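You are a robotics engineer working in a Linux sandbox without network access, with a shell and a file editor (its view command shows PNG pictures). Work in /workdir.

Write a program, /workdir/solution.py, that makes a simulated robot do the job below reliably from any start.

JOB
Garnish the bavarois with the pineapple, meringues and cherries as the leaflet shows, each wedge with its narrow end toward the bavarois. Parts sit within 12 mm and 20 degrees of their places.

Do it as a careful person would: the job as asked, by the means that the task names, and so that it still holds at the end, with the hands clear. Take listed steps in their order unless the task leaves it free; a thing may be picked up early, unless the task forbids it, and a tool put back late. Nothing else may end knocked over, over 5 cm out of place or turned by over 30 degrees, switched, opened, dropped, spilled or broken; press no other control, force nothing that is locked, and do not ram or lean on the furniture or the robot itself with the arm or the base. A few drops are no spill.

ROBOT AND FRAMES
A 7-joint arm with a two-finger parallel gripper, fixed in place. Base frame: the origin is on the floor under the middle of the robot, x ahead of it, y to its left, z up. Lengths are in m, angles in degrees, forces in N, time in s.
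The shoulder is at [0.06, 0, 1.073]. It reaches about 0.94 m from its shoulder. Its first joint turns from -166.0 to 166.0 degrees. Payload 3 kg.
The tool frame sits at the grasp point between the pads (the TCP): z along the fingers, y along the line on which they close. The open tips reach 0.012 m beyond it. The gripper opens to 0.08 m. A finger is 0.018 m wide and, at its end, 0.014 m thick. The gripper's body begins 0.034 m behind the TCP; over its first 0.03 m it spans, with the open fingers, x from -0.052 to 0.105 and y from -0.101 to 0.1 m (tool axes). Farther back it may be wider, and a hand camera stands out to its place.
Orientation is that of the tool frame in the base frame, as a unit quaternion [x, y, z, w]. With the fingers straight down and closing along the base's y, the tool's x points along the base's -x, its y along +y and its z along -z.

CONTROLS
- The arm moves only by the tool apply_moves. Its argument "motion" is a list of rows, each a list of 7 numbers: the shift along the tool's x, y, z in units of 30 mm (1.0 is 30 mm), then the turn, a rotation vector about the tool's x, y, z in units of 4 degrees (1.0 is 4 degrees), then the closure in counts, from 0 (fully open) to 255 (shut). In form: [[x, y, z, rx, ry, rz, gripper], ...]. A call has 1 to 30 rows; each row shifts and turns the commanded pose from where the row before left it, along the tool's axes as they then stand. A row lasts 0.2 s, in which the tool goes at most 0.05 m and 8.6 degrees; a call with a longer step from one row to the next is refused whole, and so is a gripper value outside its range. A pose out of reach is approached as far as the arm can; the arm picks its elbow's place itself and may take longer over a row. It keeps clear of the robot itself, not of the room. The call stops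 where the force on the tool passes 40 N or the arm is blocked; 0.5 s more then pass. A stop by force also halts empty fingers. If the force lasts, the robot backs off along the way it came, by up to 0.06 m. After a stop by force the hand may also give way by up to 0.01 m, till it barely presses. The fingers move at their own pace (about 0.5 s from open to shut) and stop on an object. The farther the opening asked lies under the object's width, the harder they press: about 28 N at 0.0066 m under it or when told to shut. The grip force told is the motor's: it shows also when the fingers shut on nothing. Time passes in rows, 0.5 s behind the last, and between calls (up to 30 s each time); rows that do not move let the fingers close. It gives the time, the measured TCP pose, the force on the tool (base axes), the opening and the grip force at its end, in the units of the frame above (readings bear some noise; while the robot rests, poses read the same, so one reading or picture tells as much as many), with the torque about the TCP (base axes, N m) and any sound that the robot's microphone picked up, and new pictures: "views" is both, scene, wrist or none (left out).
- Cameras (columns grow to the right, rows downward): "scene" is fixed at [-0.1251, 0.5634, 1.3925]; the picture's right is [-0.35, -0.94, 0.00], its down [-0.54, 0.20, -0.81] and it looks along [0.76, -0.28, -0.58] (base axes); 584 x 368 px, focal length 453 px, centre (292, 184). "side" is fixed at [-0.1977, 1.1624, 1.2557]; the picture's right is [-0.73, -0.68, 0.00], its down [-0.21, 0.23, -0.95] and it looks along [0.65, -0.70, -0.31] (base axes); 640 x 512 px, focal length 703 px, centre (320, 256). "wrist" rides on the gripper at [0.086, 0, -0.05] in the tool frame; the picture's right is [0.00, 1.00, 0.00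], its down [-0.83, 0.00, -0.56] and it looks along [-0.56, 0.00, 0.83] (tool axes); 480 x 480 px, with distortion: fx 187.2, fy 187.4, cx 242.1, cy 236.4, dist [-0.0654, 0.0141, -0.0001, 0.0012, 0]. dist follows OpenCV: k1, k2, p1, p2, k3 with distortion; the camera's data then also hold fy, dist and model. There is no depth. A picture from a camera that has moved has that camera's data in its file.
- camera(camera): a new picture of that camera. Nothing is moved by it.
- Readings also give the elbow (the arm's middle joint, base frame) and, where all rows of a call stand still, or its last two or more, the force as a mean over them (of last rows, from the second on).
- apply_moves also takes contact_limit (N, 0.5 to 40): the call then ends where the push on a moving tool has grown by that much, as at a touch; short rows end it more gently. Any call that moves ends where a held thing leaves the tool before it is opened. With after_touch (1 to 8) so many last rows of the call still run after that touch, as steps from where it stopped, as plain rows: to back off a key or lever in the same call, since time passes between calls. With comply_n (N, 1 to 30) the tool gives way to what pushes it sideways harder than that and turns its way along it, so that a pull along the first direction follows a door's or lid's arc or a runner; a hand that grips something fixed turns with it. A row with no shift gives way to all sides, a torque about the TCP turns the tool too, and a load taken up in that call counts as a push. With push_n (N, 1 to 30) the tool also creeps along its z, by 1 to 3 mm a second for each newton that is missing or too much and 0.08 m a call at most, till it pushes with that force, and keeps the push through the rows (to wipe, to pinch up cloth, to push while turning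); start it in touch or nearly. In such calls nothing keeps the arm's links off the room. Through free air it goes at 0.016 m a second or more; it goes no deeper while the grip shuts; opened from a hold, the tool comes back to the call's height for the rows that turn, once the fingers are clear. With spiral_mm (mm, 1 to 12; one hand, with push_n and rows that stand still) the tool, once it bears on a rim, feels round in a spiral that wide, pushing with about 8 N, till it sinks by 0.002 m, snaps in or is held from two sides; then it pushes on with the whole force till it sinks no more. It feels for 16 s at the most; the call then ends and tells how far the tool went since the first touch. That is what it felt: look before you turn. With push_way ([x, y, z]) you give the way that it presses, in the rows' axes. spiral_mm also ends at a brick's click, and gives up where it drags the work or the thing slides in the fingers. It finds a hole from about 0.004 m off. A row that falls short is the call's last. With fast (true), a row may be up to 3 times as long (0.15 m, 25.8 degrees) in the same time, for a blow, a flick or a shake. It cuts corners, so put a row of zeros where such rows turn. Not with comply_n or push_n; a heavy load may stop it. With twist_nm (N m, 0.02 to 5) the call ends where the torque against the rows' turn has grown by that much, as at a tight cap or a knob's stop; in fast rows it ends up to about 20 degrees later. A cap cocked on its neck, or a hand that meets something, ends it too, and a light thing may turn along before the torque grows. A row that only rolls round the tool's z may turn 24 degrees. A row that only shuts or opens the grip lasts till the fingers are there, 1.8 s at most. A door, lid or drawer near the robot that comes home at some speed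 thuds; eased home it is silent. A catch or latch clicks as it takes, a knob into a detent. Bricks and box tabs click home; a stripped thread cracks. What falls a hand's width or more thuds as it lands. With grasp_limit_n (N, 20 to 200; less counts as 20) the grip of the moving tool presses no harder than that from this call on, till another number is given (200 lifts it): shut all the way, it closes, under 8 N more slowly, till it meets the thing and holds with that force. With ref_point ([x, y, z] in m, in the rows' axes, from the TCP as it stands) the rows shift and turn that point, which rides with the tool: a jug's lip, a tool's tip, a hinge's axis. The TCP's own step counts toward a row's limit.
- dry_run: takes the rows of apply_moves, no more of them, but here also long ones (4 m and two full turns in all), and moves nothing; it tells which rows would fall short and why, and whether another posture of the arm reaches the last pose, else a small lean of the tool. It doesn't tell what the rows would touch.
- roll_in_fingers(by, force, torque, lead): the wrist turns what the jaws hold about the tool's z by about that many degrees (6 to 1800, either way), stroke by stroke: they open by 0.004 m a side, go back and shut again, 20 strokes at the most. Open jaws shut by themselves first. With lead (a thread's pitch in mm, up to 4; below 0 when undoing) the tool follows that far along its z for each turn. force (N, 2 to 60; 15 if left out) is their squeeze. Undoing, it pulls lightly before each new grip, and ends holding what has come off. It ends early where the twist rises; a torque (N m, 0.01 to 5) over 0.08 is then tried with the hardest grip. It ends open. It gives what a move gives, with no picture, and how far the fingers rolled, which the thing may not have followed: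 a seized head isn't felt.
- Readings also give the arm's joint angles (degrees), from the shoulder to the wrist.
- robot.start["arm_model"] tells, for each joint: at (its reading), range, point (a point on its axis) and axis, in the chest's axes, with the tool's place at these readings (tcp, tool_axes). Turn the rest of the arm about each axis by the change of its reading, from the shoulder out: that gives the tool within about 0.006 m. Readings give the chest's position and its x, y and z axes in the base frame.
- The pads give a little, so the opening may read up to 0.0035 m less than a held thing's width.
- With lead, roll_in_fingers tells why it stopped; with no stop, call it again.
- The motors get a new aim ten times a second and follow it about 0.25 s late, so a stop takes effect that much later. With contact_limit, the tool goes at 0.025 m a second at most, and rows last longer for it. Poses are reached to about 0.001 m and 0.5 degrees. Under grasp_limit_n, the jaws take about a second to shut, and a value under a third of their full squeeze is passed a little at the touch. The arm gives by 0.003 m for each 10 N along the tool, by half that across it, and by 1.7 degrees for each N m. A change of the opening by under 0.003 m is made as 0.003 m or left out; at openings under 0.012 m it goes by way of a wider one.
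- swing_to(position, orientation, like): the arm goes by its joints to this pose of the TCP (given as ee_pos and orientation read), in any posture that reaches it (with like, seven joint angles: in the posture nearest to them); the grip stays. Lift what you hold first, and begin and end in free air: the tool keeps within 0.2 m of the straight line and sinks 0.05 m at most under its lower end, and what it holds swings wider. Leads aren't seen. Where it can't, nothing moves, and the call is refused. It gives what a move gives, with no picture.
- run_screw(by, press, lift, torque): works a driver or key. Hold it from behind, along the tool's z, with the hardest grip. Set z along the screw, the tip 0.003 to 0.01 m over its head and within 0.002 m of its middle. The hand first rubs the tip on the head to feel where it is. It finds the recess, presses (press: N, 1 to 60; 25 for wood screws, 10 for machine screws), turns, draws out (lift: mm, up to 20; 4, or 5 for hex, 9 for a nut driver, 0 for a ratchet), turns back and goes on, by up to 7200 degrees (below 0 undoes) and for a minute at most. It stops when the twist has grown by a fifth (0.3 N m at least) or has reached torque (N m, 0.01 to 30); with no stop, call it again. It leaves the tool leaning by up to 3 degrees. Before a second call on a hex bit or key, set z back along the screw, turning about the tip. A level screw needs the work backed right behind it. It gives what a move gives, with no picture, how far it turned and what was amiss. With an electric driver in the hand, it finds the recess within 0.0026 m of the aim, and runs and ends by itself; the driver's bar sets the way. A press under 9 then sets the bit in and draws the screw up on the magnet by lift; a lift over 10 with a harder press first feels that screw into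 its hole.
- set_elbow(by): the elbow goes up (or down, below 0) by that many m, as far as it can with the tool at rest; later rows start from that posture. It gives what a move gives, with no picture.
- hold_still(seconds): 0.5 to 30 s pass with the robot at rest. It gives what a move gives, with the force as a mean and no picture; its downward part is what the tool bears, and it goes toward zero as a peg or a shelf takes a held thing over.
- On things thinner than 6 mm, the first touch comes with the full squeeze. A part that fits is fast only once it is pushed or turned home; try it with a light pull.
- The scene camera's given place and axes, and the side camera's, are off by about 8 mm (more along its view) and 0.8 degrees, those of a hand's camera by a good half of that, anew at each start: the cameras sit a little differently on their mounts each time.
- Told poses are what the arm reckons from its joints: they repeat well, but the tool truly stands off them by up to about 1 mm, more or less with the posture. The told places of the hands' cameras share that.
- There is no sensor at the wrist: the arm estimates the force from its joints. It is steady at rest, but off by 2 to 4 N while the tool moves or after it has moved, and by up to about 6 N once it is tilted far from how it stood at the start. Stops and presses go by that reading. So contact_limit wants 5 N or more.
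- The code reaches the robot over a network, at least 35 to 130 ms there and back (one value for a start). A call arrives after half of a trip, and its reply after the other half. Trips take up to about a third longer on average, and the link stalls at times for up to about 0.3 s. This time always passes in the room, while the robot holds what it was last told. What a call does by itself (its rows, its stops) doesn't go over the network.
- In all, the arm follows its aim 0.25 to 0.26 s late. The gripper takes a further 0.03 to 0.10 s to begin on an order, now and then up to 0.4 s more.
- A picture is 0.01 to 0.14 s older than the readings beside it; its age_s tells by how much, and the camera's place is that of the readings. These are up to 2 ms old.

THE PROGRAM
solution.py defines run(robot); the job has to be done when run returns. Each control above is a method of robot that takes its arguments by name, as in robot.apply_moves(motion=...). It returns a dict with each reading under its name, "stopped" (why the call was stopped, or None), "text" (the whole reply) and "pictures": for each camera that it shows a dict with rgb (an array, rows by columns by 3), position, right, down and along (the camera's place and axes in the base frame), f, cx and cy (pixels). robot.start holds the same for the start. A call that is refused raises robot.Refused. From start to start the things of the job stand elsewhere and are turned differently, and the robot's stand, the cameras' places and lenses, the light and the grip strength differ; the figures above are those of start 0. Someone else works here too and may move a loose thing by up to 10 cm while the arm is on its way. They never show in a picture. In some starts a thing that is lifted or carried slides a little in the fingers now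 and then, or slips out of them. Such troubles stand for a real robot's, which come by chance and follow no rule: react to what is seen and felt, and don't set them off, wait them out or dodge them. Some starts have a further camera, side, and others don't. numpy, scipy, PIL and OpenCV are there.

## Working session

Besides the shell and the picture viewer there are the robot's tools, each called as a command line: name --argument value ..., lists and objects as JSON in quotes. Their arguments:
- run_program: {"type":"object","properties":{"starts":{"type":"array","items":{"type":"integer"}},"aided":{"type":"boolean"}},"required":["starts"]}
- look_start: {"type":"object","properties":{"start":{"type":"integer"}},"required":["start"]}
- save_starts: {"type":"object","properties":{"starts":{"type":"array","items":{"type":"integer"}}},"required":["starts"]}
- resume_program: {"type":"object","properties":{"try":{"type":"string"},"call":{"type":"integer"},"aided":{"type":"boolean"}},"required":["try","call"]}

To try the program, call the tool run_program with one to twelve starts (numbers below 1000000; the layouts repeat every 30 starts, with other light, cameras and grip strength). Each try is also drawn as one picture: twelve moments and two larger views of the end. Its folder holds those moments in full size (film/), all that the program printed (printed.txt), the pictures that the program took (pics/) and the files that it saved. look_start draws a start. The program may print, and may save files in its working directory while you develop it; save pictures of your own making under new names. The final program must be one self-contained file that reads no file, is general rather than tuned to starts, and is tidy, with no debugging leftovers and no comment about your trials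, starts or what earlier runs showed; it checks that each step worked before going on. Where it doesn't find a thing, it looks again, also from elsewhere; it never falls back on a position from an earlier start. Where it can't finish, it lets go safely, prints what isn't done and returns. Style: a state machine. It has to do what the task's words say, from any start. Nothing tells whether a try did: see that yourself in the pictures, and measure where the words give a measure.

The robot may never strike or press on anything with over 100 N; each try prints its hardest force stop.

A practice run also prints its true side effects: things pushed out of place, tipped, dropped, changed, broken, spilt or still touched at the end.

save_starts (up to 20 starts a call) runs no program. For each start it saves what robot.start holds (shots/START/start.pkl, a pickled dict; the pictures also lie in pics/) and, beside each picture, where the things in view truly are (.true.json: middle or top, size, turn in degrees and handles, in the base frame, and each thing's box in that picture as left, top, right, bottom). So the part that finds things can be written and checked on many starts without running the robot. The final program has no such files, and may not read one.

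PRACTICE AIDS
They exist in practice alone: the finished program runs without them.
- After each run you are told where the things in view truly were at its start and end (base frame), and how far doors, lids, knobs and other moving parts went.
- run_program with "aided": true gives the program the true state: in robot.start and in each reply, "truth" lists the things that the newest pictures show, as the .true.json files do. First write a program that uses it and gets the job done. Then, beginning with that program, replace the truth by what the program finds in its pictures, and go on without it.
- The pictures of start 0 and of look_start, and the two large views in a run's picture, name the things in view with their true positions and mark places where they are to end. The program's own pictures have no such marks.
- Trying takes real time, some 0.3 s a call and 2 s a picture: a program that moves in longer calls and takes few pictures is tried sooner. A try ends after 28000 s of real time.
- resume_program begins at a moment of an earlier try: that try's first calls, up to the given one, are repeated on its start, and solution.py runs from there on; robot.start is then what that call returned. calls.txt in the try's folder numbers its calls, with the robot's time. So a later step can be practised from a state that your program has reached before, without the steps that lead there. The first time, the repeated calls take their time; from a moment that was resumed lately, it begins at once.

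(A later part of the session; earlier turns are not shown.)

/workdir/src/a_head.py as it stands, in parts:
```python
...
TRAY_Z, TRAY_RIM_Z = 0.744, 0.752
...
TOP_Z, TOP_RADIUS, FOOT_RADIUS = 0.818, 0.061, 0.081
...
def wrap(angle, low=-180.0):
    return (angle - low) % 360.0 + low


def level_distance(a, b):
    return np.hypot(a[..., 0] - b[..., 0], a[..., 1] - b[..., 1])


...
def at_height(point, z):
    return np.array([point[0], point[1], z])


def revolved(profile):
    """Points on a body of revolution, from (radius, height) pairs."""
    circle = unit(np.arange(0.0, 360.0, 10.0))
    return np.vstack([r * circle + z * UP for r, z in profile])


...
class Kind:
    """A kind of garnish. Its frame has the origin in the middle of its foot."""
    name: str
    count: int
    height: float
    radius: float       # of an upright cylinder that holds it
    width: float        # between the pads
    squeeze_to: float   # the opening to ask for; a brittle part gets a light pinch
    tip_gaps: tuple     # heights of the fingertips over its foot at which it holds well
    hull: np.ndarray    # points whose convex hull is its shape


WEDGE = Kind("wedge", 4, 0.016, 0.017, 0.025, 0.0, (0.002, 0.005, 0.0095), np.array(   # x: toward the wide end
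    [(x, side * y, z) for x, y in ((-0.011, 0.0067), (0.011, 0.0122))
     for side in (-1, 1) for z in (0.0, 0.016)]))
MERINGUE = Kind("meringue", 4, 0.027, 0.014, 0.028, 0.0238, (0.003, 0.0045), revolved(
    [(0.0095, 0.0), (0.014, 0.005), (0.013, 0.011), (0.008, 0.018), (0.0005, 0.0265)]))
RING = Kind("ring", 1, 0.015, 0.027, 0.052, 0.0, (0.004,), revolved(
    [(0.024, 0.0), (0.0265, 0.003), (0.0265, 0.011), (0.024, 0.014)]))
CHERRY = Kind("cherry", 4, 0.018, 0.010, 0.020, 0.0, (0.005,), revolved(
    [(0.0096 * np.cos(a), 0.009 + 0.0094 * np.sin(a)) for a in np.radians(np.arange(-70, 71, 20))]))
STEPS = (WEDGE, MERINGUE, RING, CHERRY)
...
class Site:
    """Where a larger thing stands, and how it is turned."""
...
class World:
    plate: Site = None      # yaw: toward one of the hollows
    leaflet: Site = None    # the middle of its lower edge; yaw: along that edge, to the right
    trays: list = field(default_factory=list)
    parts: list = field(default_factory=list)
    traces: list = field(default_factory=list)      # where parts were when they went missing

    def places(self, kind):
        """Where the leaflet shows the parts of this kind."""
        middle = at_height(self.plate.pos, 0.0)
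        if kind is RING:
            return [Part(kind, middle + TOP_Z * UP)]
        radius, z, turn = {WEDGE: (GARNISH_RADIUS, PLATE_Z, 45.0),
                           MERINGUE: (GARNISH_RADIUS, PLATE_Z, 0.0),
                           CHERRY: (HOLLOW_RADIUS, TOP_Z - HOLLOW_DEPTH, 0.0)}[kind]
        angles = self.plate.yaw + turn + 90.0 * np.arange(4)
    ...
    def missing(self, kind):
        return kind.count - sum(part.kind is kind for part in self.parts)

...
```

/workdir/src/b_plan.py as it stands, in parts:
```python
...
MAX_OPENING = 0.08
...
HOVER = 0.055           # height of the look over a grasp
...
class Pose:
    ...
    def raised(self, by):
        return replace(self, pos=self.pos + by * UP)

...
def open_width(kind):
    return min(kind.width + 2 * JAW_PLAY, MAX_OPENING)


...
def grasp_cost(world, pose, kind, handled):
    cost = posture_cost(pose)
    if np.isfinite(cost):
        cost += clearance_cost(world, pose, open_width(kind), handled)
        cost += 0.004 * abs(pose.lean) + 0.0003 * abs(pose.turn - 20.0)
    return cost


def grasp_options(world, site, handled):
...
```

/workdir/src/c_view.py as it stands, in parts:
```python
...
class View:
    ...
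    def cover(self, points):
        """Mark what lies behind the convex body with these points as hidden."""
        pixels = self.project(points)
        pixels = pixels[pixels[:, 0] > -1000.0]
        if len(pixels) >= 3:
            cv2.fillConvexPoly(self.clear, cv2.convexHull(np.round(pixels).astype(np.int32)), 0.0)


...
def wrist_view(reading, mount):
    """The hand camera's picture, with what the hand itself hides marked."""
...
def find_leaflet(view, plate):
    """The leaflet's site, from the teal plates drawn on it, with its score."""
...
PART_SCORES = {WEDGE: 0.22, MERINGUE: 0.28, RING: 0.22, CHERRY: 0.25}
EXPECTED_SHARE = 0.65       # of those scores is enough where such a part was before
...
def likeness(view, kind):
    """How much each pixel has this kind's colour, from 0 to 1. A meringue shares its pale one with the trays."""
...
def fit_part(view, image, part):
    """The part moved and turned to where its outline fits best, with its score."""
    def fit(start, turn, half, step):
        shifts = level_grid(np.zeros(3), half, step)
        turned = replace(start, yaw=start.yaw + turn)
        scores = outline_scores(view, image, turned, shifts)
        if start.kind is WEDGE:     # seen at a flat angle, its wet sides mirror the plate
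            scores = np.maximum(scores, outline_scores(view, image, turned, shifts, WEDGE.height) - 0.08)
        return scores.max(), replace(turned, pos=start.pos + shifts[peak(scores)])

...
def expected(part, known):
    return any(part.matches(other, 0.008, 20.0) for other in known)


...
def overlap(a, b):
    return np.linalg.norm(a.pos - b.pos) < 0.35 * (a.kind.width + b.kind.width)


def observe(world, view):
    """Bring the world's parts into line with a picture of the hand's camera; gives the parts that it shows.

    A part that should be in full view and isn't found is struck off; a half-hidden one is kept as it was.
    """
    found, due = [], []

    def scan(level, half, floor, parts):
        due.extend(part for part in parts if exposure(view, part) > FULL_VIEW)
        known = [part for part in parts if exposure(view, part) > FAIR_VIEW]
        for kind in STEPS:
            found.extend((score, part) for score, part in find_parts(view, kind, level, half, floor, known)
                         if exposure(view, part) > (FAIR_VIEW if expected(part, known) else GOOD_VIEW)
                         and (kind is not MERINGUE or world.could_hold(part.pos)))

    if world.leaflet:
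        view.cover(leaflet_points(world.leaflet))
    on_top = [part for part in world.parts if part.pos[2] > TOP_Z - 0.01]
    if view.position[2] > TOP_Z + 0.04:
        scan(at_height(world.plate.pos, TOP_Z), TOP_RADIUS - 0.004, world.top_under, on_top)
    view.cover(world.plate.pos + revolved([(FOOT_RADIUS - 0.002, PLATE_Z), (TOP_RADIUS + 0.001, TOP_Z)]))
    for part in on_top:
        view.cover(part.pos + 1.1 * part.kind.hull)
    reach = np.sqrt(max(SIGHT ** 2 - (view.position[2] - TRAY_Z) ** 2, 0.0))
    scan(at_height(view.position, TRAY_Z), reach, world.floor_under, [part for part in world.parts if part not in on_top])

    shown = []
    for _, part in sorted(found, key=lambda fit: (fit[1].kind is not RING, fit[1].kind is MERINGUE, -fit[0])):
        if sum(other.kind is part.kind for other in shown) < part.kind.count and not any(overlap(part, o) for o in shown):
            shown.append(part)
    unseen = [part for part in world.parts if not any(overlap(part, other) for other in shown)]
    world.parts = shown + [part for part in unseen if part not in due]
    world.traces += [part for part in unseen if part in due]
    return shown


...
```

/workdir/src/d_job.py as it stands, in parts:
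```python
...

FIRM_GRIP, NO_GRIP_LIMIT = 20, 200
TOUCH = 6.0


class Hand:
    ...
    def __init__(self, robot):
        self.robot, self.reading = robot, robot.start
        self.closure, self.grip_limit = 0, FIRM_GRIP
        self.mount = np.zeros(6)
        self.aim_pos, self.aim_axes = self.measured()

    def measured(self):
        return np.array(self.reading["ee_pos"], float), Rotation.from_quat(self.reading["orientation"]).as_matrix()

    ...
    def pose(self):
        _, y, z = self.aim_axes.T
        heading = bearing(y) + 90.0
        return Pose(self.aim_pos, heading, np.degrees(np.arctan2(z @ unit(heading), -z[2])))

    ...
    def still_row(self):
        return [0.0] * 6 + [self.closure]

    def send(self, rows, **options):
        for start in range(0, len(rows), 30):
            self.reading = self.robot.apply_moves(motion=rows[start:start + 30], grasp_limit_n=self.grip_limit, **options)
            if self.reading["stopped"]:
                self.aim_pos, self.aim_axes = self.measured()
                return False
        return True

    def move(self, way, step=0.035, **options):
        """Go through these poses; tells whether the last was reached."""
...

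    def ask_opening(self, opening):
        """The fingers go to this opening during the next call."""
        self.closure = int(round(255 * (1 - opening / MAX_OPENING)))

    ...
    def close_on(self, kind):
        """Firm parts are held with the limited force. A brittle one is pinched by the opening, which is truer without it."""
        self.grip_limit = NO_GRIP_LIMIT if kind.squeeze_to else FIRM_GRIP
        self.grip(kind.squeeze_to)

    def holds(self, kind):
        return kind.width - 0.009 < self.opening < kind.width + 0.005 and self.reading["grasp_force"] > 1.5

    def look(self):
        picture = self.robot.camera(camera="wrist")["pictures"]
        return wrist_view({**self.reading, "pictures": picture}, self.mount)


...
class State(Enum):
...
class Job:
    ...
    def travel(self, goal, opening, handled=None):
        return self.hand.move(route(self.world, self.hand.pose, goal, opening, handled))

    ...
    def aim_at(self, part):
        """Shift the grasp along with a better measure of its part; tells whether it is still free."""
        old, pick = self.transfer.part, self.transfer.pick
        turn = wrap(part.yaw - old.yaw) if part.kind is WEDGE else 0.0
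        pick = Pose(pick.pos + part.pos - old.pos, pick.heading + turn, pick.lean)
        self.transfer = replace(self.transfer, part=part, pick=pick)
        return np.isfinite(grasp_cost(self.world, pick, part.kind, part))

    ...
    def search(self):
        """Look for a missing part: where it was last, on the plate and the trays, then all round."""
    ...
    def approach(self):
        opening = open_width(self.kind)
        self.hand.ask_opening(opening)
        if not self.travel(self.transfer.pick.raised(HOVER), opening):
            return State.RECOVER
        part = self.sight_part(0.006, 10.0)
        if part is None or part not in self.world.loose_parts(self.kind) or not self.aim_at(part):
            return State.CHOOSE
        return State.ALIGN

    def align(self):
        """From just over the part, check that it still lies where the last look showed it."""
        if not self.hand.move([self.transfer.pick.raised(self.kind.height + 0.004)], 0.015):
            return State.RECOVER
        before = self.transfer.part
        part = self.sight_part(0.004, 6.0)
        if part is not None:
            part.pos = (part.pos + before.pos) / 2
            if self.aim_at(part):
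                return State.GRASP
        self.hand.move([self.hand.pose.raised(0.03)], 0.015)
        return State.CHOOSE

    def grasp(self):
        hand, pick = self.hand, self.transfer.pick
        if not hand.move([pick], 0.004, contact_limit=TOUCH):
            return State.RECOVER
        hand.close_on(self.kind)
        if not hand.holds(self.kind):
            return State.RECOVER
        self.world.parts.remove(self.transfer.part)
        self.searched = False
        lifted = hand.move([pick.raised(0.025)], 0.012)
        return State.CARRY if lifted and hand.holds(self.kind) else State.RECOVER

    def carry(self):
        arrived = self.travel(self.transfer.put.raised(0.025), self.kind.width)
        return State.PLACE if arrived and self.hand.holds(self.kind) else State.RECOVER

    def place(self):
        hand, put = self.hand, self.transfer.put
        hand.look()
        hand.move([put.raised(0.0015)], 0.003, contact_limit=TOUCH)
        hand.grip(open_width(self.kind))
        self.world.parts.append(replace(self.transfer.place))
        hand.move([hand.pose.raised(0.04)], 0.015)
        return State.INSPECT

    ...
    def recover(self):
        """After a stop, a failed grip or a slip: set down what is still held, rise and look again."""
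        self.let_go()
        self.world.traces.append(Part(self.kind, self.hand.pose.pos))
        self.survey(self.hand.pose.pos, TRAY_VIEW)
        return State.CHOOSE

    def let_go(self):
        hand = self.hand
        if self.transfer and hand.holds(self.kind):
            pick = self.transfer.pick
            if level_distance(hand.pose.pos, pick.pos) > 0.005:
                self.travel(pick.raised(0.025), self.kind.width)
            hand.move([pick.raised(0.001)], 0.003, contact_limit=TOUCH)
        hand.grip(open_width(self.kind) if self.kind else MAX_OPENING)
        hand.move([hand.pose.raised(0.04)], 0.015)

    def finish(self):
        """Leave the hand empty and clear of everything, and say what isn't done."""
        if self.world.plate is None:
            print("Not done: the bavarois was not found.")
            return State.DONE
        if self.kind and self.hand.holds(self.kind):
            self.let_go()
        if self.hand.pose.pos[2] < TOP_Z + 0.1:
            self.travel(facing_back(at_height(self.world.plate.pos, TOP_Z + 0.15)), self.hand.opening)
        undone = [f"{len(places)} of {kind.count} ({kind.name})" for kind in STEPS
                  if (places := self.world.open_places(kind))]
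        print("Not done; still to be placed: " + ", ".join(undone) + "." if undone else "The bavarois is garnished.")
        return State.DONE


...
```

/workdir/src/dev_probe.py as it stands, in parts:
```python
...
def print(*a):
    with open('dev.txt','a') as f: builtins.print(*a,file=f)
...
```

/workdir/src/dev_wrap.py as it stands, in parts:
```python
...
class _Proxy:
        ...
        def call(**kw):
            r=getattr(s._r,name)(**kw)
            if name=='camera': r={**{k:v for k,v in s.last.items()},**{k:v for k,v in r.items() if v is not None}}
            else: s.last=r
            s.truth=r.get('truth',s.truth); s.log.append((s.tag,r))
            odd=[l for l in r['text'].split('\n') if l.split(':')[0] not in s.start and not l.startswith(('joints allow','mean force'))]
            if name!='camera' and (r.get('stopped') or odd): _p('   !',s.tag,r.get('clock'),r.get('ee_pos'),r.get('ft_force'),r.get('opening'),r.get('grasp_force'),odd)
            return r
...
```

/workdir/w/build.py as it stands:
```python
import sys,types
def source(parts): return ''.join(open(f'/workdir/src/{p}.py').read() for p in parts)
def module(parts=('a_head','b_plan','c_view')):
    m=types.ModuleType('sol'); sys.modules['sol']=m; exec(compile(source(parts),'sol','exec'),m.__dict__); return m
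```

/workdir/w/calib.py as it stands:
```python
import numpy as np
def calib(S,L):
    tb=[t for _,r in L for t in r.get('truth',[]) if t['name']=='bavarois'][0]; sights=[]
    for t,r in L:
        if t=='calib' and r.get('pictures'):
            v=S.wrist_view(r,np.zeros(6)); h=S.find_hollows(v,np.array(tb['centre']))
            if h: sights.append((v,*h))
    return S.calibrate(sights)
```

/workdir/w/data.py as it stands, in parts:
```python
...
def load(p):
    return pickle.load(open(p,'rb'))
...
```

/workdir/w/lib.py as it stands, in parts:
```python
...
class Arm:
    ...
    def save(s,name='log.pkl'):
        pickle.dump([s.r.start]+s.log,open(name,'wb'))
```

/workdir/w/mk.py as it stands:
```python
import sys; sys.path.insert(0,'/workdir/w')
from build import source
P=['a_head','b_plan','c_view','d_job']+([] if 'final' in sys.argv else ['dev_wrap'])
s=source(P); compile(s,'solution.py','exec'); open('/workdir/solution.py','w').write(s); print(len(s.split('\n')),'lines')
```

```bash
cd /workdir && sed -n 1,200p runs/017_start24/dev.txt | cut -c1-170 | sed -n 14,50p; cat w/show.py; cat w/t_fp.py; cat w/data.py
```

```text
   78   37 grasp   > carry    open 23.8/18.0 rel [-1.1  0.7  8.7] tilt 0
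   84   40 carry   > place    open 23.8/16.9 rel [-2.6 -0.8  8.1] tilt 0
   88   41 place   > inspect  
   91   45 inspect > choose   placed [-0.5  0.5] y-1 n 4414
   91   47 choose  > approach wedge [0.418 0.404 0.744] -> [0.657 0.143 0.748] cost 0.40 lean 20 h 16.4 turn 119 -58
   95   47 approach> align    err [0.1 0.2] y0 n 4414
   99   49 align   > choose   err [-69.9  17.2] y-4 n 3414
   99   52 choose  > search   
  101   52 search  > choose    n 4414
  101   54 choose  > approach wedge [0.345 0.458 0.744] -> [0.657 0.143 0.748] cost 0.90 lean -20 h 19.4 turn 25 121
  107   54 approach> choose   err [-0.1  0.9] y0 n 3414
  107   56 choose  > search   
  110   56 search  > choose    n 4414
  110   58 choose  > approach wedge [0.345 0.458 0.744] -> [0.657 0.143 0.748] cost 0.89 lean -20 h 19.4 turn 25 121
  114   58 approach> choose   err [0.1 1.4] y0 n 3414
  114   60 choose  > search   
  118   60 search  > choose    n 4414
  118   62 choose  > approach wedge [0.345 0.457 0.744] -> [0.657 0.143 0.748] cost 0.89 lean -20 h 19.4 turn 25 121
  122   62 approach> choose   err [0.1 1.6] y0 n 3414
  122   64 choose  > search   
  125   64 search  > choose    n 4414
  125   66 choose  > approach wedge [0.345 0.458 0.744] -> [0.657 0.143 0.748] cost 0.90 lean -20 h 19.4 turn 24 121
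  129   66 approach> choose   err [0.  1.3] y1 n 3414
  129   68 choose  > search   
  133   68 search  > choose    n 4414
  133   70 choose  > approach wedge [0.345 0.457 0.744] -> [0.657 0.143 0.748] cost 0.90 lean -20 h 19.4 turn 24 121
  137   70 approach> choose   err [0.  1.6] y1 n 3414
  137   72 choose  > search   
  140   72 search  > choose    n 4414
  140   74 choose  > approach wedge [0.345 0.458 0.744] -> [0.657 0.143 0.748] cost 0.89 lean -20 h 19.4 turn 25 121
  144   74 approach> choose   err [0.1 1.5] y0 n 3414
  144   76 choose  > search   
  148   76 search  > choose    n 4414
  148   78 choose  > approach wedge [0.344 0.458 0.744] -> [0.657 0.143 0.748] cost 0.90 lean -20 h 19.4 turn 25 121
  152   78 approach> choose   err [0.6 1.4] y0 n 3414
  152   80 choose  > search   
  155   80 search  > choose    n 4414
# show.py run idx... : wrist pictures of a log (full or crop round x,y,z with -c)
import sys; sys.path.insert(0,'/workdir/w')
from data import *; from build import *; from calib import calib; from mont import mont
import cv2
a=sys.argv[1:]; c=None
if '-c' in a: i=a.index('-c'); c=np.array(eval(a[i+1])); del a[i:i+2]
L=load(glob.glob(f'/workdir/runs/{a[0]}*/log.pkl')[0]); S=module(); mount=calib(S,L)[0]; ims=[]
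for i in map(int,a[1:]):
    while not L[i][1].get('pictures'): i+=1
    t,r=L[i]; v=S.wrist_view(r,mount); im=v.picture['rgb'].copy()
    if c is not None:
        m=v.project(c); h=0.04*187/np.linalg.norm(c-v.position)
        im=cv2.warpAffine(im,np.array([[h/120,0,m[0]-h],[0,h/120,m[1]-h]]),(240,240),flags=cv2.INTER_CUBIC|cv2.WARP_INVERSE_MAP)
    else: im=cv2.resize(im,(400,400),interpolation=cv2.INTER_AREA)
    cv2.putText(im,'%d %s'%(i,t),(2,12),0,0.45,(255,0,0)); ims.append(im)
cv2.imwrite('/tmp/m.png',mont(ims,min(len(ims),5 if c is not None else 3))[...,::-1])
# all detections of a kind in views, true / false scores
import sys,time; sys.path.insert(0,'/workdir/w')
from data import *; from build import *; from calib import calib; from mont import mont
import cv2,collections,os
from multiprocessing import Pool
S=module(); exec(os.environ.get('X',''),S.__dict__); cv2.setNumThreads(1)
N={'pineapple wedge':S.WEDGE,'meringue':S.MERINGUE,'pineapple ring':S.RING,'cocktail cherry':S.CHERRY}
def world_of(L,site):
    T=L[0][1]['truth']; W=S.World(plate=site)
    v=next(r for t,r in L if t=='overview' and r.get('pictures'))
    return W,v
def one(path):
    L=load(path); name=path.split('/')[-2]; mount,site,e=calib(S,L); rec=[]; seen=set()
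    W=S.World(plate=site); ov=next(r for t,r in L if t=='overview' and r.get('pictures'))
    W.leaflet=S.find_leaflet(S.wrist_view(ov,mount),site)[1]
    tr={}
    for t,r in L:
        for th in r.get('truth',[]):
            if 'tray' in th['name']: tr.setdefault(tuple(np.round(th['centre'][:2],1)),th)
    W.trays=[S.Site(S.at_height(th['centre'],S.TRAY_Z),th['yaw']) for th in tr.values()]
    for i,(t,r) in enumerate(L):
        if not r.get('pictures') or t not in TAGS: continue
        key=tuple(np.round(r['ee_pos'],2))+(t,)
        if key in seen: continue
        seen.add(key)
        v=S.wrist_view(r,mount); W.parts=[]; log=[]
        fp=S.find_parts
        def spy(*a,**k):
            f=fp(*a,**k); log.extend(f); return f
        S.find_parts=spy; shown=S.observe(W,v); S.find_parts=fp
        T=[(N[th['name']],S.at_height(th['centre'],th['foot_top_z'][0]),th) for th in r['truth'] if th['name'] in N]
        def crop(c,p,txt):
            u,w=np.clip(v.project(c+0.01*S.UP).astype(int),40,440); im=cv2.resize(v.picture['rgb'][w-40:w+40,u-40:u+40],None,fx=1.5,fy=1.5,interpolation=cv2.INTER_CUBIC)
            if p:
                for q in S.outline(v,p)[0][::2]: cv2.circle(im,tuple(np.round((q-[u-40,w-40]+0.5)*1.5-0.5).astype(int)),0,(0,0,255))
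            cv2.putText(im,txt,(2,10),0,0.36,(255,0,0)); return im
        for p in shown:
            sc=next(s for s,q in log if q is p)
            d=min([np.linalg.norm(c-p.pos) for k,c,th in T if k is p.kind],default=1)
            th=min([x for x in T if x[0] is p.kind],key=lambda x:np.linalg.norm(x[1]-p.pos),default=[0,0,{'yaw':0}])[2]; dy=abs(S.wrap(th['yaw']-p.yaw))*(p.kind is S.WEDGE)
            rec.append((p.kind.name,'true' if d<0.007 and dy<12 else 'false',sc,crop(p.pos,p,'%s %s%d %s %.2f'%(name[-2:],t[:2],i,p.kind.name[0],sc)),1000*d,dy))
        for k,c,th in T:
            q=S.Part(k,c,th['yaw'])
            if (c[2]<0.79 and S.exposure(v,q)>S.FULL_VIEW) and not any(p.kind is k and np.linalg.norm(p.pos-c)<0.009 for p in shown):
                rec.append((k.name,'miss',0,crop(c,None,'%s %s%d %s miss'%(name[-2:],t[:2],i,k.name[0])),0,0))
    return rec
TAGS=(sys.argv[2] if len(sys.argv)>2 else 'tray,hover,check').split(',')
if __name__=='__main__':
    paths=sorted(sum((glob.glob(f'/workdir/runs/{p}*/log.pkl') for p in sys.argv[1].split(',')),[]))
    R=sum(Pool(2).map(one,paths),[]); G=collections.defaultdict(list)
    for r in R: G[r[:2]].append((r[2],r[4],r[5]))
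    for k in sorted(G): print('%-9s %-6s n %3d'%(*k,len(G[k])),np.percentile(np.array(G[k])[:,0],[0,5,25,50,75,95,100]).round(2),*(('err',np.percentile(np.array(G[k])[:,1],[50,90,100]).round(1),np.percentile(np.array(G[k])[:,2],[50,90,100]).round(1)) if k[1]=='true' else ()))
    F=sorted([r for r in R if r[1]=='false'],key=lambda r:-r[2])[:20]; M=[r for r in R if r[1]=='miss']; M=M[::max(1,len(M)//20)][:20]
    M+=sorted([r for r in R if r[1]=='true' and r[0]!='meringue'],key=lambda r:r[2])[:int(os.environ.get('LOW',0))]
    if F+M: cv2.imwrite('/tmp/m.png',mont([r[3] for r in F+M],10)[...,::-1])
import pickle,glob,numpy as np
def load(p):
    return pickle.load(open(p,'rb'))
def logs(pattern='/workdir/runs/00[68]_*/log.pkl'):
    for p in sorted(glob.glob(pattern)): yield p.split('/')[-2],load(p)
```

```bash
cd /workdir && python3 w/show.py 017_start24 52 54 58 62 -c '(0.345,0.458,0.752)' && cp /tmp/m.png /tmp/m1.png && python3 w/show.py 017_start24 52 54 && python3 -c "
from PIL import Image
a=Image.open('/tmp/m1.png');b=Image.open('/tmp/m.png');im=Image.new('RGB',(max(a.width,b.width),a.height+b.height));im.paste(a,(0,0));im.paste(b,(0,a.height));im.save('/tmp/m.png')"; sed -n 50,62p runs/017_start24/dev.txt | cut -c1-150
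```

```text
  155   80 search  > choose    n 4414
  155   82 choose  > approach wedge [0.345 0.457 0.744] -> [0.657 0.143 0.748] cost 0.90 lean -20 h 19.4 turn 24 121
  159   82 approach> align    err [-0.9  3.3] y7 n 4414
  161   84 align   > grasp    err [-0.9  3.3] y7 n 4414
  167   86 grasp   > carry    open 23.8/17.8 rel [-0.2  1.8 12.2] tilt 0
  172   89 carry   > place    open 23.8/18.0 rel [-0.9  0.2 12. ] tilt 0
  176   90 place   > inspect  
  180   94 inspect > choose   placed [-2.2  2. ] y6 n 4414
  180   96 choose  > approach wedge [0.347 0.422 0.744] -> [0.519 0.144 0.748] cost 1.02 lean -20 h 19.4 turn -74 27
  187   96 approach> align    err [ 0.5 -0.4] y-2 n 4414
  189   98 align   > grasp    err [ 0.5 -0.4] y-2 n 4414
  195  100 grasp   > carry    open 23.3/16.5 rel [ 2.8 -0.  11.2] tilt 1
  199  103 carry   > place    open 23.2/17.1 rel [ 1.2  0.2 12.2] tilt 1
```

View /tmp/m.png

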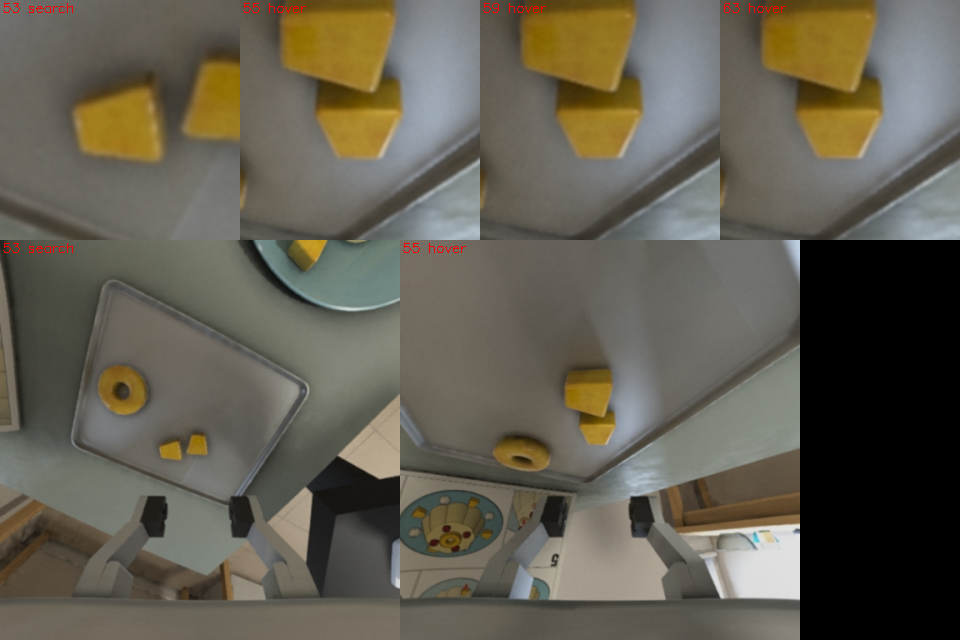

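```bash
cd /workdir && grep -h '!' runs/01[5-7]*/dev.txt | cut -c1-330 | head -30; grep -E "grasp|carry|inspect|recover" runs/017_start20/dev.txt | grep -v '> grasp' | cut -c1-120
```

```text
   ! carry 287.5 [0.6247, 0.2502, 0.835] [-0.8, -0.7, 1.8] 0.048 16.1 ["stopped in row 10: the force on the tool changed by as much as was asked; the commanded pose now lies on the row's line, as far along as the tool got"]
   ! carry 238.1 [0.5199, 0.1157, 0.7696] [2.5, -1.3, -0.6] 0.0256 6.8 ["stopped in row 9: the force on the tool changed by as much as was asked; the commanded pose now lies on the row's line, as far along as the tool got"]
   ! carry 137.2 [0.3669, 0.4699, 0.7934] [0.2, 1.0, 2.1] 0.0095 0.0 ['stopped in row 18: the held thing left the tool; the commanded pose is now the measured one']
   ! carry 409.4 [0.3961, 0.5971, 0.8367] [0.1, 1.1, 0.8] 0.016 17.2 ["stopped in row 9: the force on the tool changed by as much as was asked; the commanded pose now lies on the row's line, as far along as the tool got"]
   ! grasp 224.3 [0.8461, 0.0113, 0.7619] [-1.4, -1.8, -1.6] 0.0232 2.1 ['stopped in row 2: the held thing left the tool; the commanded pose is now the measured one']
   ! carry 274.1 [0.3632, 0.4681, 0.8345] [-0.2, -2.0, 1.9] 0.0484 19.1 ["stopped in row 10: the force on the tool changed by as much as was asked; the commanded pose now lies on the row's line, as far along as the tool got"]
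   57   23 grasp   > carry    open 23.2/18.4 rel [-2.1  0.5  9. ] tilt 1
   62   26 carry   > place    open 23.2/17.9 rel [-1.5 -0.1  9.4] tilt 1
   67   27 place   > inspect  
   69   31 inspect > choose   placed [-0.1 -0.7] y1 n 4414
   82   37 grasp   > carry    open 24.0/17.5 rel [-0.7  0.1  8.9] tilt 0
   88   40 carry   > place    open 24.0/17.2 rel [-1.2 -0.2  8.3] tilt 0
   93   41 place   > inspect  
   95   45 inspect > choose   placed [-0.1  0.1] y0 n 4414
  107   51 grasp   > carry    open 24.0/17.7 rel [-1.3  0.1  7.3] tilt 1
  112   54 carry   > place    open 24.0/17.4 rel [-1.2  0.7  7.9] tilt 1
  117   55 place   > inspect  
  119   59 inspect > choose   placed [-0.1  0.2] y-1 n 4414
  133   65 grasp   > carry    open 23.8/16.9 rel [ 0.1  1.  12.4] tilt 0
   ! carry 137.2 [0.3669, 0.4699, 0.7934] [0.2, 1.0, 2.1] 0.0095 0.0 ['stopped in row 18: the held thing left the tool; 
  137   68 carry   > recover  open 9.5/0.0 rel [102.8  -0.8  11.6] tilt 180
  142   69 recover > choose    n 4414
  155   77 grasp   > carry    open 22.5/17.9 rel [-1.4  0.1  6.4] tilt 180
  159   80 carry   > place    open 22.5/18.0 rel [-2.1  0.1  6.4] tilt 180
  164   81 place   > inspect  
  166   85 inspect > choose   placed [-2.  -0.6] y0 tilt180 n 4414
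  182   92 grasp   > carry    open 22.2/18.3 rel [ 3.2  0.  11.3] tilt 180
  187   95 carry   > place    open 22.2/17.8 rel [ 3.5  0.2 10.9] tilt 179
  192   96 place   > inspect  
  195  100 inspect > choose   placed [ 0.  -0.8] y2 tilt180 n 4414
  212  106 grasp   > carry    open 25.5/8.5 rel [ 0.  -0.4  5.5] tilt 0
  217  109 carry   > place    open 25.5/9.0 rel [-0.6  0.5  5.3] tilt 0
  222  110 place   > inspect  
  224  114 inspect > choose   placed [0.2 0.8] n 4414
  240  120 grasp   > carry    open 25.3/9.2 rel [ 0.5 -0.4  3.2] tilt 0
  244  123 carry   > place    open 24.8/7.6 rel [ 0.3 -0.7  3.6] tilt 0
  249  124 place   > inspect  
  251  128 inspect > choose   placed [-0.7  1.4] n 4414
  266  134 grasp   > carry    open 25.5/7.3 rel [ 0.4 -0.4  5. ] tilt 0
  273  137 carry   > place    open 25.5/7.2 rel [0.6 0.4 4.5] tilt 0
  278  138 place   > inspect  
  280  142 inspect > choose   placed [-0.4 -1. ] n 4414
  296  149 grasp   > carry    open 25.5/8.3 rel [-3.   0.2  5.6] tilt 0
  307  152 carry   > place    open 25.0/7.3 rel [-2.  -0.1  6.3] tilt 1
  313  154 place   > inspect  
  316  158 inspect > choose   placed [-0.3  0.6] n 4414
  333  164 grasp   > recover  open 49.3/0.1 rel [-0.3  0.3  7.9] tilt 0
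  338  167 recover > choose    n 4414
  350  175 grasp   > carry    open 47.5/18.8 rel [ 0.2 -0.2  8.1] tilt 0
  354  178 carry   > place    open 47.5/18.7 rel [-0.1  0.4  8.2] tilt 0
  359  179 place   > inspect  
  361  183 inspect > choose   placed [-0.1  1.2] n 4414
  378  189 grasp   > carry    open 16.5/16.6 rel [1.  0.8 8.6] tilt 0
  382  192 carry   > place    open 16.0/18.8 rel [ 0.8 -0.4  7.9] tilt 0
  387  193 place   > inspect  
  389  197 inspect > choose   placed [0.3 0.9] tilt10 n 4414
  404  203 grasp   > carry    open 16.0/18.0 rel [-1.2  0.1  8.2] tilt 1
  407  206 carry   > place    open 16.0/16.9 rel [-2.5  0.  12. ] tilt 1
   ! carry 409.4 [0.3961, 0.5971, 0.8367] [0.1, 1.1, 0.8] 0.016 17.2 ["stopped in row 9: the force on the tool changed b
  412  207 place   > inspect  
  414  211 inspect > choose   placed [ 0.2 -0.5] tilt13 n 4414
  428  217 grasp   > carry    open 15.5/17.4 rel [-1.4  0.4  7.3] tilt 1
  432  220 carry   > place    open 15.2/17.6 rel [-1.  -0.3  6.9] tilt 1
  437  221 place   > inspect  
  439  225 inspect > choose   placed [-0.3  0.9] tilt9 n 4414
  452  231 grasp   > carry    open 16.3/17.0 rel [ 0.8  0.3 10.2] tilt 8
  456  234 carry   > place    open 16.3/17.2 rel [ 0.5 -0.1  9.3] tilt 8
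  461  235 place   > inspect  
  463  239 inspect > choose   placed [-0.4  1.5] n 4414
```

```bash
cd /workdir && cp -r src /tmp/src_bak1 && python3 - <<'E'
import re
def sub(path,old,new):
    s=open(path).read(); assert s.count(old)==1,(path,old,s.count(old)); open(path,'w').write(s.replace(old,new))
A,B,C,D=['src/%s.py'%n for n in('a_head','b_plan','c_view','d_job')]
sub(A,"    squeeze_to: float   # the opening to ask for; a brittle part gets a light pinch\n","    squeeze_to: float   # the opening that holds it gently; None for a brittle part, which is felt for\n")
sub(A,'0.017, 0.025, 0.0, (','0.017, 0.025, 0.021, (')
sub(A,'0.028, 0.0238, (','0.028, None, (')
sub(A,'0.052, 0.0, (','0.052, 0.0467, (')
sub(A,'0.020, 0.0, (','0.020, 0.0157, (')
sub(A,"    traces: list = field(default_factory=list)      # where parts were when they went missing\n",
"    traces: list = field(default_factory=list)      # where parts were when they went missing\n    balks: list = field(default_factory=list)       # tool poses at which a grasp came to nothing\n")
sub(B,"        cost += 0.004 * abs(pose.lean) + 0.0003 * abs(pose.turn - 20.0)\n",
"""        cost += 0.004 * abs(pose.lean) + 0.0003 * abs(pose.turn - 20.0)
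        cost += sum(0.5 for balk in world.balks
                    if level_distance(balk.pos, pose.pos) < 0.012 and abs(wrap(balk.heading - pose.heading)) < 40.0)
""")
sub(D,"""FIRM_GRIP, NO_GRIP_LIMIT = 20, 200
TOUCH = 6.0
""","""TOUCH = 6.0                     # N on the tool that end a careful move
FAINT_GRIP, LIGHT_GRIP = 0.45, 1.0      # N between the pads
GRIP_STEP = MAX_OPENING / 255
""")
sub(D,"        self.closure, self.grip_limit = 0, FIRM_GRIP\n","        self.closure = 0\n        self.held = None            # the kind of part in the fingers\n")
sub(D,"""rows[start:start + 30], grasp_limit_n=self.grip_limit, **options)
            if self.reading["stopped"]:
                self.aim_pos, self.aim_axes = self.measured()
""","""rows[start:start + 30], **options)
            stopped, slack = self.reading["stopped"], self.reading["grasp_force"] < LIGHT_GRIP
            if self.held and ("left the tool" in str(stopped) or (slack and self.held.squeeze_to)):
                self.held = None
            if stopped:
                self.aim_pos, self.aim_axes = self.measured()
""")
s=open(D).read()
a=s.index("    def ask_opening"); b=s.index("    def look(self)")
s=s[:a]+'''    def lower(self, goal):
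        """Go down gently; tells whether the goal was reached. The force is only estimated, so a touch is checked once."""
        for _ in range(2):
            self.move([goal], 0.004, contact_limit=TOUCH)
            if np.linalg.norm(self.measured()[0] - goal.pos) < 0.0025:
                return True
        return False

    def ask_opening(self, opening):
        """The fingers go to this opening during the next call."""
        self.closure = int(round(255 - opening / GRIP_STEP))

    def grip(self, opening):
        """Bring the fingers to this opening, and give the force between them."""
        self.held = None
        self.ask_opening(opening)
        self.send([self.still_row()])
        return self.reading["grasp_force"]

    def pinch(self, width):
        """Close step by step till the pads just bear. So small a step is only made by way of a wider opening."""
        opening, faint = width, 0
        while opening > width - 0.006:
            self.grip(opening + 0.005)
            force = self.grip(opening)
            faint += force > FAINT_GRIP
            if force > LIGHT_GRIP or faint == 3:
                return True
            if force <= FAINT_GRIP:
                opening -= GRIP_STEP
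        return False

    def take(self, kind):
        bears = self.grip(kind.squeeze_to) > LIGHT_GRIP if kind.squeeze_to else self.pinch(kind.width)
        self.held = kind if bears and self.opening < kind.width + 0.005 else None
        return bool(self.held)

'''+s[b:]
open(D,'w').write(s)
sub(D,"""        self.hand.ask_opening(opening)
        if not self.travel(self.transfer.pick.raised(HOVER), opening):
            return State.RECOVER
""","""        self.hand.ask_opening(opening)
        if not self.travel(self.transfer.pick.raised(HOVER), opening):
            return State.RECOVER
""")
sub(D,"""or not self.aim_at(part):
            return State.CHOOSE
""","""or not self.aim_at(part):
            self.world.balks.append(self.transfer.pick)
            return State.CHOOSE
""")
sub(D,"""        self.hand.move([self.hand.pose.raised(0.03)], 0.015)
        return State.CHOOSE
""","""        self.world.balks.append(self.transfer.pick)
        self.hand.move([self.hand.pose.raised(0.03)], 0.015)
        return State.CHOOSE
""")
sub(D,"""        if not hand.move([pick], 0.004, contact_limit=TOUCH):
            return State.RECOVER
        hand.close_on(self.kind)
        if not hand.holds(self.kind):
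            return State.RECOVER
""","""        if not (hand.lower(pick) and hand.take(self.kind)):
            return State.RECOVER
""")
sub(D,"lifted and hand.holds(self.kind)","lifted and hand.held")
sub(D,"arrived and self.hand.holds(self.kind)","arrived and self.hand.held")
sub(D,"""        hand.move([put.raised(0.0015)], 0.003, contact_limit=TOUCH)
        hand.grip(""","""        hand.lower(put.raised(0.0015))
        hand.grip(""")
sub(D,"""        self.let_go()
        self.world.traces""","""        self.let_go()
        self.world.balks.append(self.transfer.pick)
        self.world.traces""")
sub(D,"        if self.transfer and hand.holds(self.kind):","        if hand.held:")
sub(D,"            hand.move([pick.raised(0.001)], 0.003, contact_limit=TOUCH)\n","            hand.lower(pick.raised(0.001))\n")
sub(D,"        hand.grip(open_width(self.kind) if self.kind else MAX_OPENING)\n","        hand.grip(open_width(self.kind))\n")
sub(D,"        if self.kind and self.hand.holds(self.kind):\n","        if self.hand.held:\n")
# perception
sub(C,"""    def scan(level, half, floor, parts):
""","""    def scan(kinds, level, half, floor, parts):
""")
sub(C,"        for kind in STEPS:\n            found.extend((score, part) for","        for kind in kinds:\n            found.extend((score, part) for")
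sub(C,"""        scan(at_height(world.plate.pos, TOP_Z), TOP_RADIUS""","""        kinds = {RING, CHERRY} | {part.kind for part in on_top} | {kind for kind in STEPS if world.missing(kind) > 0}
        scan(kinds, at_height(world.plate.pos, TOP_Z), TOP_RADIUS""")
sub(C,"    scan(at_height(view.position, TRAY_Z), reach, world.floor_under, [part","    scan(STEPS, at_height(view.position, TRAY_Z), reach, world.floor_under,\n         [part")
sub(C,"""    shown = []
    for _, part in sorted(found, key=lambda fit: (fit[1].kind is not RING, fit[1].kind is MERINGUE, -fit[0])):
""","""    def rank(fit):
        score, part = fit
        return part.kind is not RING, part.kind is MERINGUE, not expected(part, world.parts), -score

    shown = []
    for _, part in sorted(found, key=rank):
""")
sub(C,"""            shown.append(part)
    unseen =""","""            shown.append(part)
    shown += find_among(view, shown, [part for part in due if not any(overlap(part, other) for other in shown)])
    unseen =""")
sub(C,"""def observe(world, view):""","""def find_among(view, neighbours, parts):
    \"\"\"Those of these parts that are there after all, judged by the outline that no neighbour runs into.\"\"\"
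    images = {part.kind: likeness(view, part.kind) * view.clear for part in parts}
    for other in neighbours:
        view.cover(other.pos + revolved([(other.kind.radius + 0.002, z) for z in (0.0, other.kind.height)]))
    fits = [(part, *fit_part(view, images[part.kind], part)) for part in parts]
    return [fit for part, score, fit in fits if expected(fit, [part]) and score > EXPECTED_SHARE * PART_SCORES[part.kind]]


def observe(world, view):""")
E
cat > w/t_obs.py <<'E'
# t_obs.py RUN idx... : observe() on these pictures in sequence, starting from an empty world
import sys; sys.path.insert(0,'/workdir/w')
from data import *; from build import *; from calib import calib
S=module(); L=load(glob.glob(f'/workdir/runs/{sys.argv[1]}*/log.pkl')[0]); mount,site,e=calib(S,L)
W=S.World(plate=site); ov=next(r for t,r in L if t=='overview' and r.get('pictures')); W.leaflet=S.find_leaflet(S.wrist_view(ov,mount),site)[1]
tr={}
for t,r in L:
    for th in r.get('truth',[]):
        if 'tray' in th['name']: tr.setdefault(tuple(np.round(th['centre'][:2],1)),th)
W.trays=[S.Site(S.at_height(th['centre'],S.TRAY_Z),th['yaw']) for th in tr.values()]
for i in map(int,sys.argv[2:]):
    while not L[i][1].get('pictures'): i+=1
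    sh=S.observe(W,S.wrist_view(L[i][1],mount))
    print(i,L[i][0],[(p.kind.name[0],(1000*p.pos).round().astype(int).tolist(),round(p.yaw)) for p in sh])
    print('   truth',[(t['name'].split()[-1][0],(1000*np.array(t['centre'])).round().astype(int).tolist(),t['yaw'],t['tilt']) for t in L[i][1]['truth'] if t['name'].split()[-1] in('wedge','meringue','ring','cherry')])
E
python3 w/t_obs.py 017_start24 52 54 56 58 62 84; grep -n "calib\|def " w/calib.py w/build.py
```

```text
53 search [('r', [429, 494, 744], 0), ('w', [345, 458, 744], 264), ('w', [347, 422, 744], 166)]
   truth [('r', [427, 495, 751], -36.0, 0), ('w', [519, 283, 756], 134.0, 0), ('m', [885, 59, 757], -36.0, 0), ('c', [815, -37, 753], -36.0, 0), ('w', [658, 282, 756], 45.0, 0), ('m', [813, 112, 757], -36.0, 0), ('c', [742, 16, 753], -36.0, 0), ('w', [347, 422, 752], 164.0, 0), ('m', [848, 9, 757], -36.0, 0), ('c', [783, -80, 753], -36.0, 0), ('w', [345, 459, 752], -96.0, 0), ('m', [776, 62, 757], -36.0, 0), ('c', [711, -26, 753], -36.0, 0)]
55 hover [('w', [347, 422, 744], 166), ('w', [346, 456, 744], 262)]
   truth [('r', [427, 495, 751], -36.0, 0), ('w', [519, 283, 756], 134.0, 0), ('m', [885, 59, 757], -36.0, 0), ('c', [815, -37, 753], -36.0, 0), ('w', [658, 282, 756], 45.0, 0), ('m', [813, 112, 757], -36.0, 0), ('c', [742, 16, 753], -36.0, 0), ('w', [347, 422, 752], 164.0, 0), ('m', [848, 9, 757], -36.0, 0), ('c', [783, -80, 753], -36.0, 0), ('w', [345, 459, 752], -96.0, 0), ('m', [776, 62, 757], -36.0, 0), ('c', [711, -26, 753], -36.0, 0)]
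57 search [('r', [428, 494, 744], 0), ('w', [346, 422, 744], 164), ('w', [345, 458, 744], 263)]
   truth [('r', [427, 495, 751], -36.0, 0), ('w', [519, 283, 756], 134.0, 0), ('m', [885, 59, 757], -36.0, 0), ('c', [815, -37, 753], -36.0, 0), ('w', [658, 282, 756], 45.0, 0), ('m', [813, 112, 757], -36.0, 0), ('c', [742, 16, 753], -36.0, 0), ('w', [347, 422, 752], 164.0, 0), ('m', [848, 9, 757], -36.0, 0), ('c', [783, -80, 753], -36.0, 0), ('w', [345, 459, 752], -96.0, 0), ('m', [776, 62, 757], -36.0, 0), ('c', [711, -26, 753], -36.0, 0)]
59 hover [('w', [347, 421, 744], 161), ('w', [345, 455, 744], 263)]
   truth [('r', [427, 495, 751], -36.0, 0), ('w', [519, 283, 756], 134.0, 0), ('m', [885, 59, 757], -36.0, 0), ('c', [815, -37, 753], -36.0, 0), ('w', [658, 282, 756], 45.0, 0), ('m', [813, 112, 757], -36.0, 0), ('c', [742, 16, 753], -36.0, 0), ('w', [347, 422, 752], 164.0, 0), ('m', [848, 9, 757], -36.0, 0), ('c', [783, -80, 753], -36.0, 0), ('w', [345, 459, 752], -96.0, 0), ('m', [776, 62, 757], -36.0, 0), ('c', [711, -26, 753], -36.0, 0)]
63 hover [('w', [347, 422, 744], 161), ('w', [345, 456, 744], 263)]
   truth [('r', [427, 495, 751], -36.0, 0), ('w', [519, 283, 756], 134.0, 0), ('m', [885, 59, 757], -36.0, 0), ('c', [815, -37, 753], -36.0, 0), ('w', [658, 282, 756], 45.0, 0), ('m', [813, 112, 757], -36.0, 0), ('c', [742, 16, 753], -36.0, 0), ('w', [347, 422, 752], 164.0, 0), ('m', [848, 9, 757], -36.0, 0), ('c', [783, -80, 753], -36.0, 0), ('w', [345, 459, 752], -96.0, 0), ('m', [776, 62, 757], -36.0, 0), ('c', [711, -26, 753], -36.0, 0)]
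85 near [('w', [347, 422, 744], 161)]
   truth [('r', [427, 495, 751], -36.0, 0), ('w', [519, 283, 756], 134.0, 0), ('m', [885, 59, 757], -36.0, 0), ('c', [815, -37, 753], -36.0, 0), ('w', [658, 282, 756], 45.0, 0), ('m', [813, 112, 757], -36.0, 0), ('c', [742, 16, 753], -36.0, 0), ('w', [347, 422, 752], 164.0, 0), ('m', [848, 9, 757], -36.0, 0), ('c', [783, -80, 753], -36.0, 0), ('w', [345, 459, 752], -96.0, 0), ('m', [776, 62, 757], -36.0, 0), ('c', [711, -26, 753], -36.0, 0)]
w/calib.py:2:def calib(S,L):
w/calib.py:5:        if t=='calib' and r.get('pictures'):
w/calib.py:8:    return S.calibrate(sights)
w/build.py:2:def source(parts): return ''.join(open(f'/workdir/src/{p}.py').read() for p in parts)
w/build.py:3:def module(parts=('a_head','b_plan','c_view')):
```

```bash
cd /workdir && python3 - <<'E'
def sub(path,old,new):
    s=open(path).read(); assert s.count(old)==1,(path,old,s.count(old)); open(path,'w').write(s.replace(old,new))
sub('src/c_view.py',"""        kinds = {RING, CHERRY} | {part.kind for part in on_top} | {kind for kind in STEPS if world.missing(kind) > 0}
""","""        kinds = [kind for kind in STEPS
                 if kind in (RING, CHERRY) or world.missing(kind) > 0 or any(part.kind is kind for part in on_top)]
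""")
E
python3 w/mk.py; cat > w/sum.py <<'E'
# sum.py RUNPREFIX : outcome of each run from the last truth, plus the odd lines of dev.txt
import sys,glob,pickle,re,numpy as np
for d in sorted(sum((glob.glob(f'/workdir/runs/{p}*') for p in sys.argv[1].split(',')),[])):
    try: T=open(d+'/dev.txt').read().split('\n')
    except Exception: print(d,'no dev.txt'); continue
    print('==',d.split('/')[-1],open(d+'/printed.txt').read().strip()[-200:],'| t',[l for l in T if l.strip()][-1].split()[0])
    for i,l in enumerate(T):
        odd=('recover' in l or 'search' in l or re.search(r'(approach|align) *> choose',l) or ('!' in l and 'changed by as much' not in l) or re.search(r'tilt ?(\d\d+)',l) and 'inspect' in l and int(re.search(r'tilt ?(\d\d+)',l)[1])>20
             or re.search(r'find_pla> (?!measure)|measure_> (?!find_tra)|find_tra> (?!choose)|choose *> finish|inspect > inspect',l) and 0 or re.search(r'measure_> find_pla|find_tra> find_tra|inspect > inspect',l))
        m=re.search(r'placed \[ *(\S+) +(\S+) *\]',l)
        if m and np.hypot(float(m[1]),float(m[2]))>4: odd=True
        if odd: print('   ',l.strip()[:190])
E
```

```text
1330 lines
```

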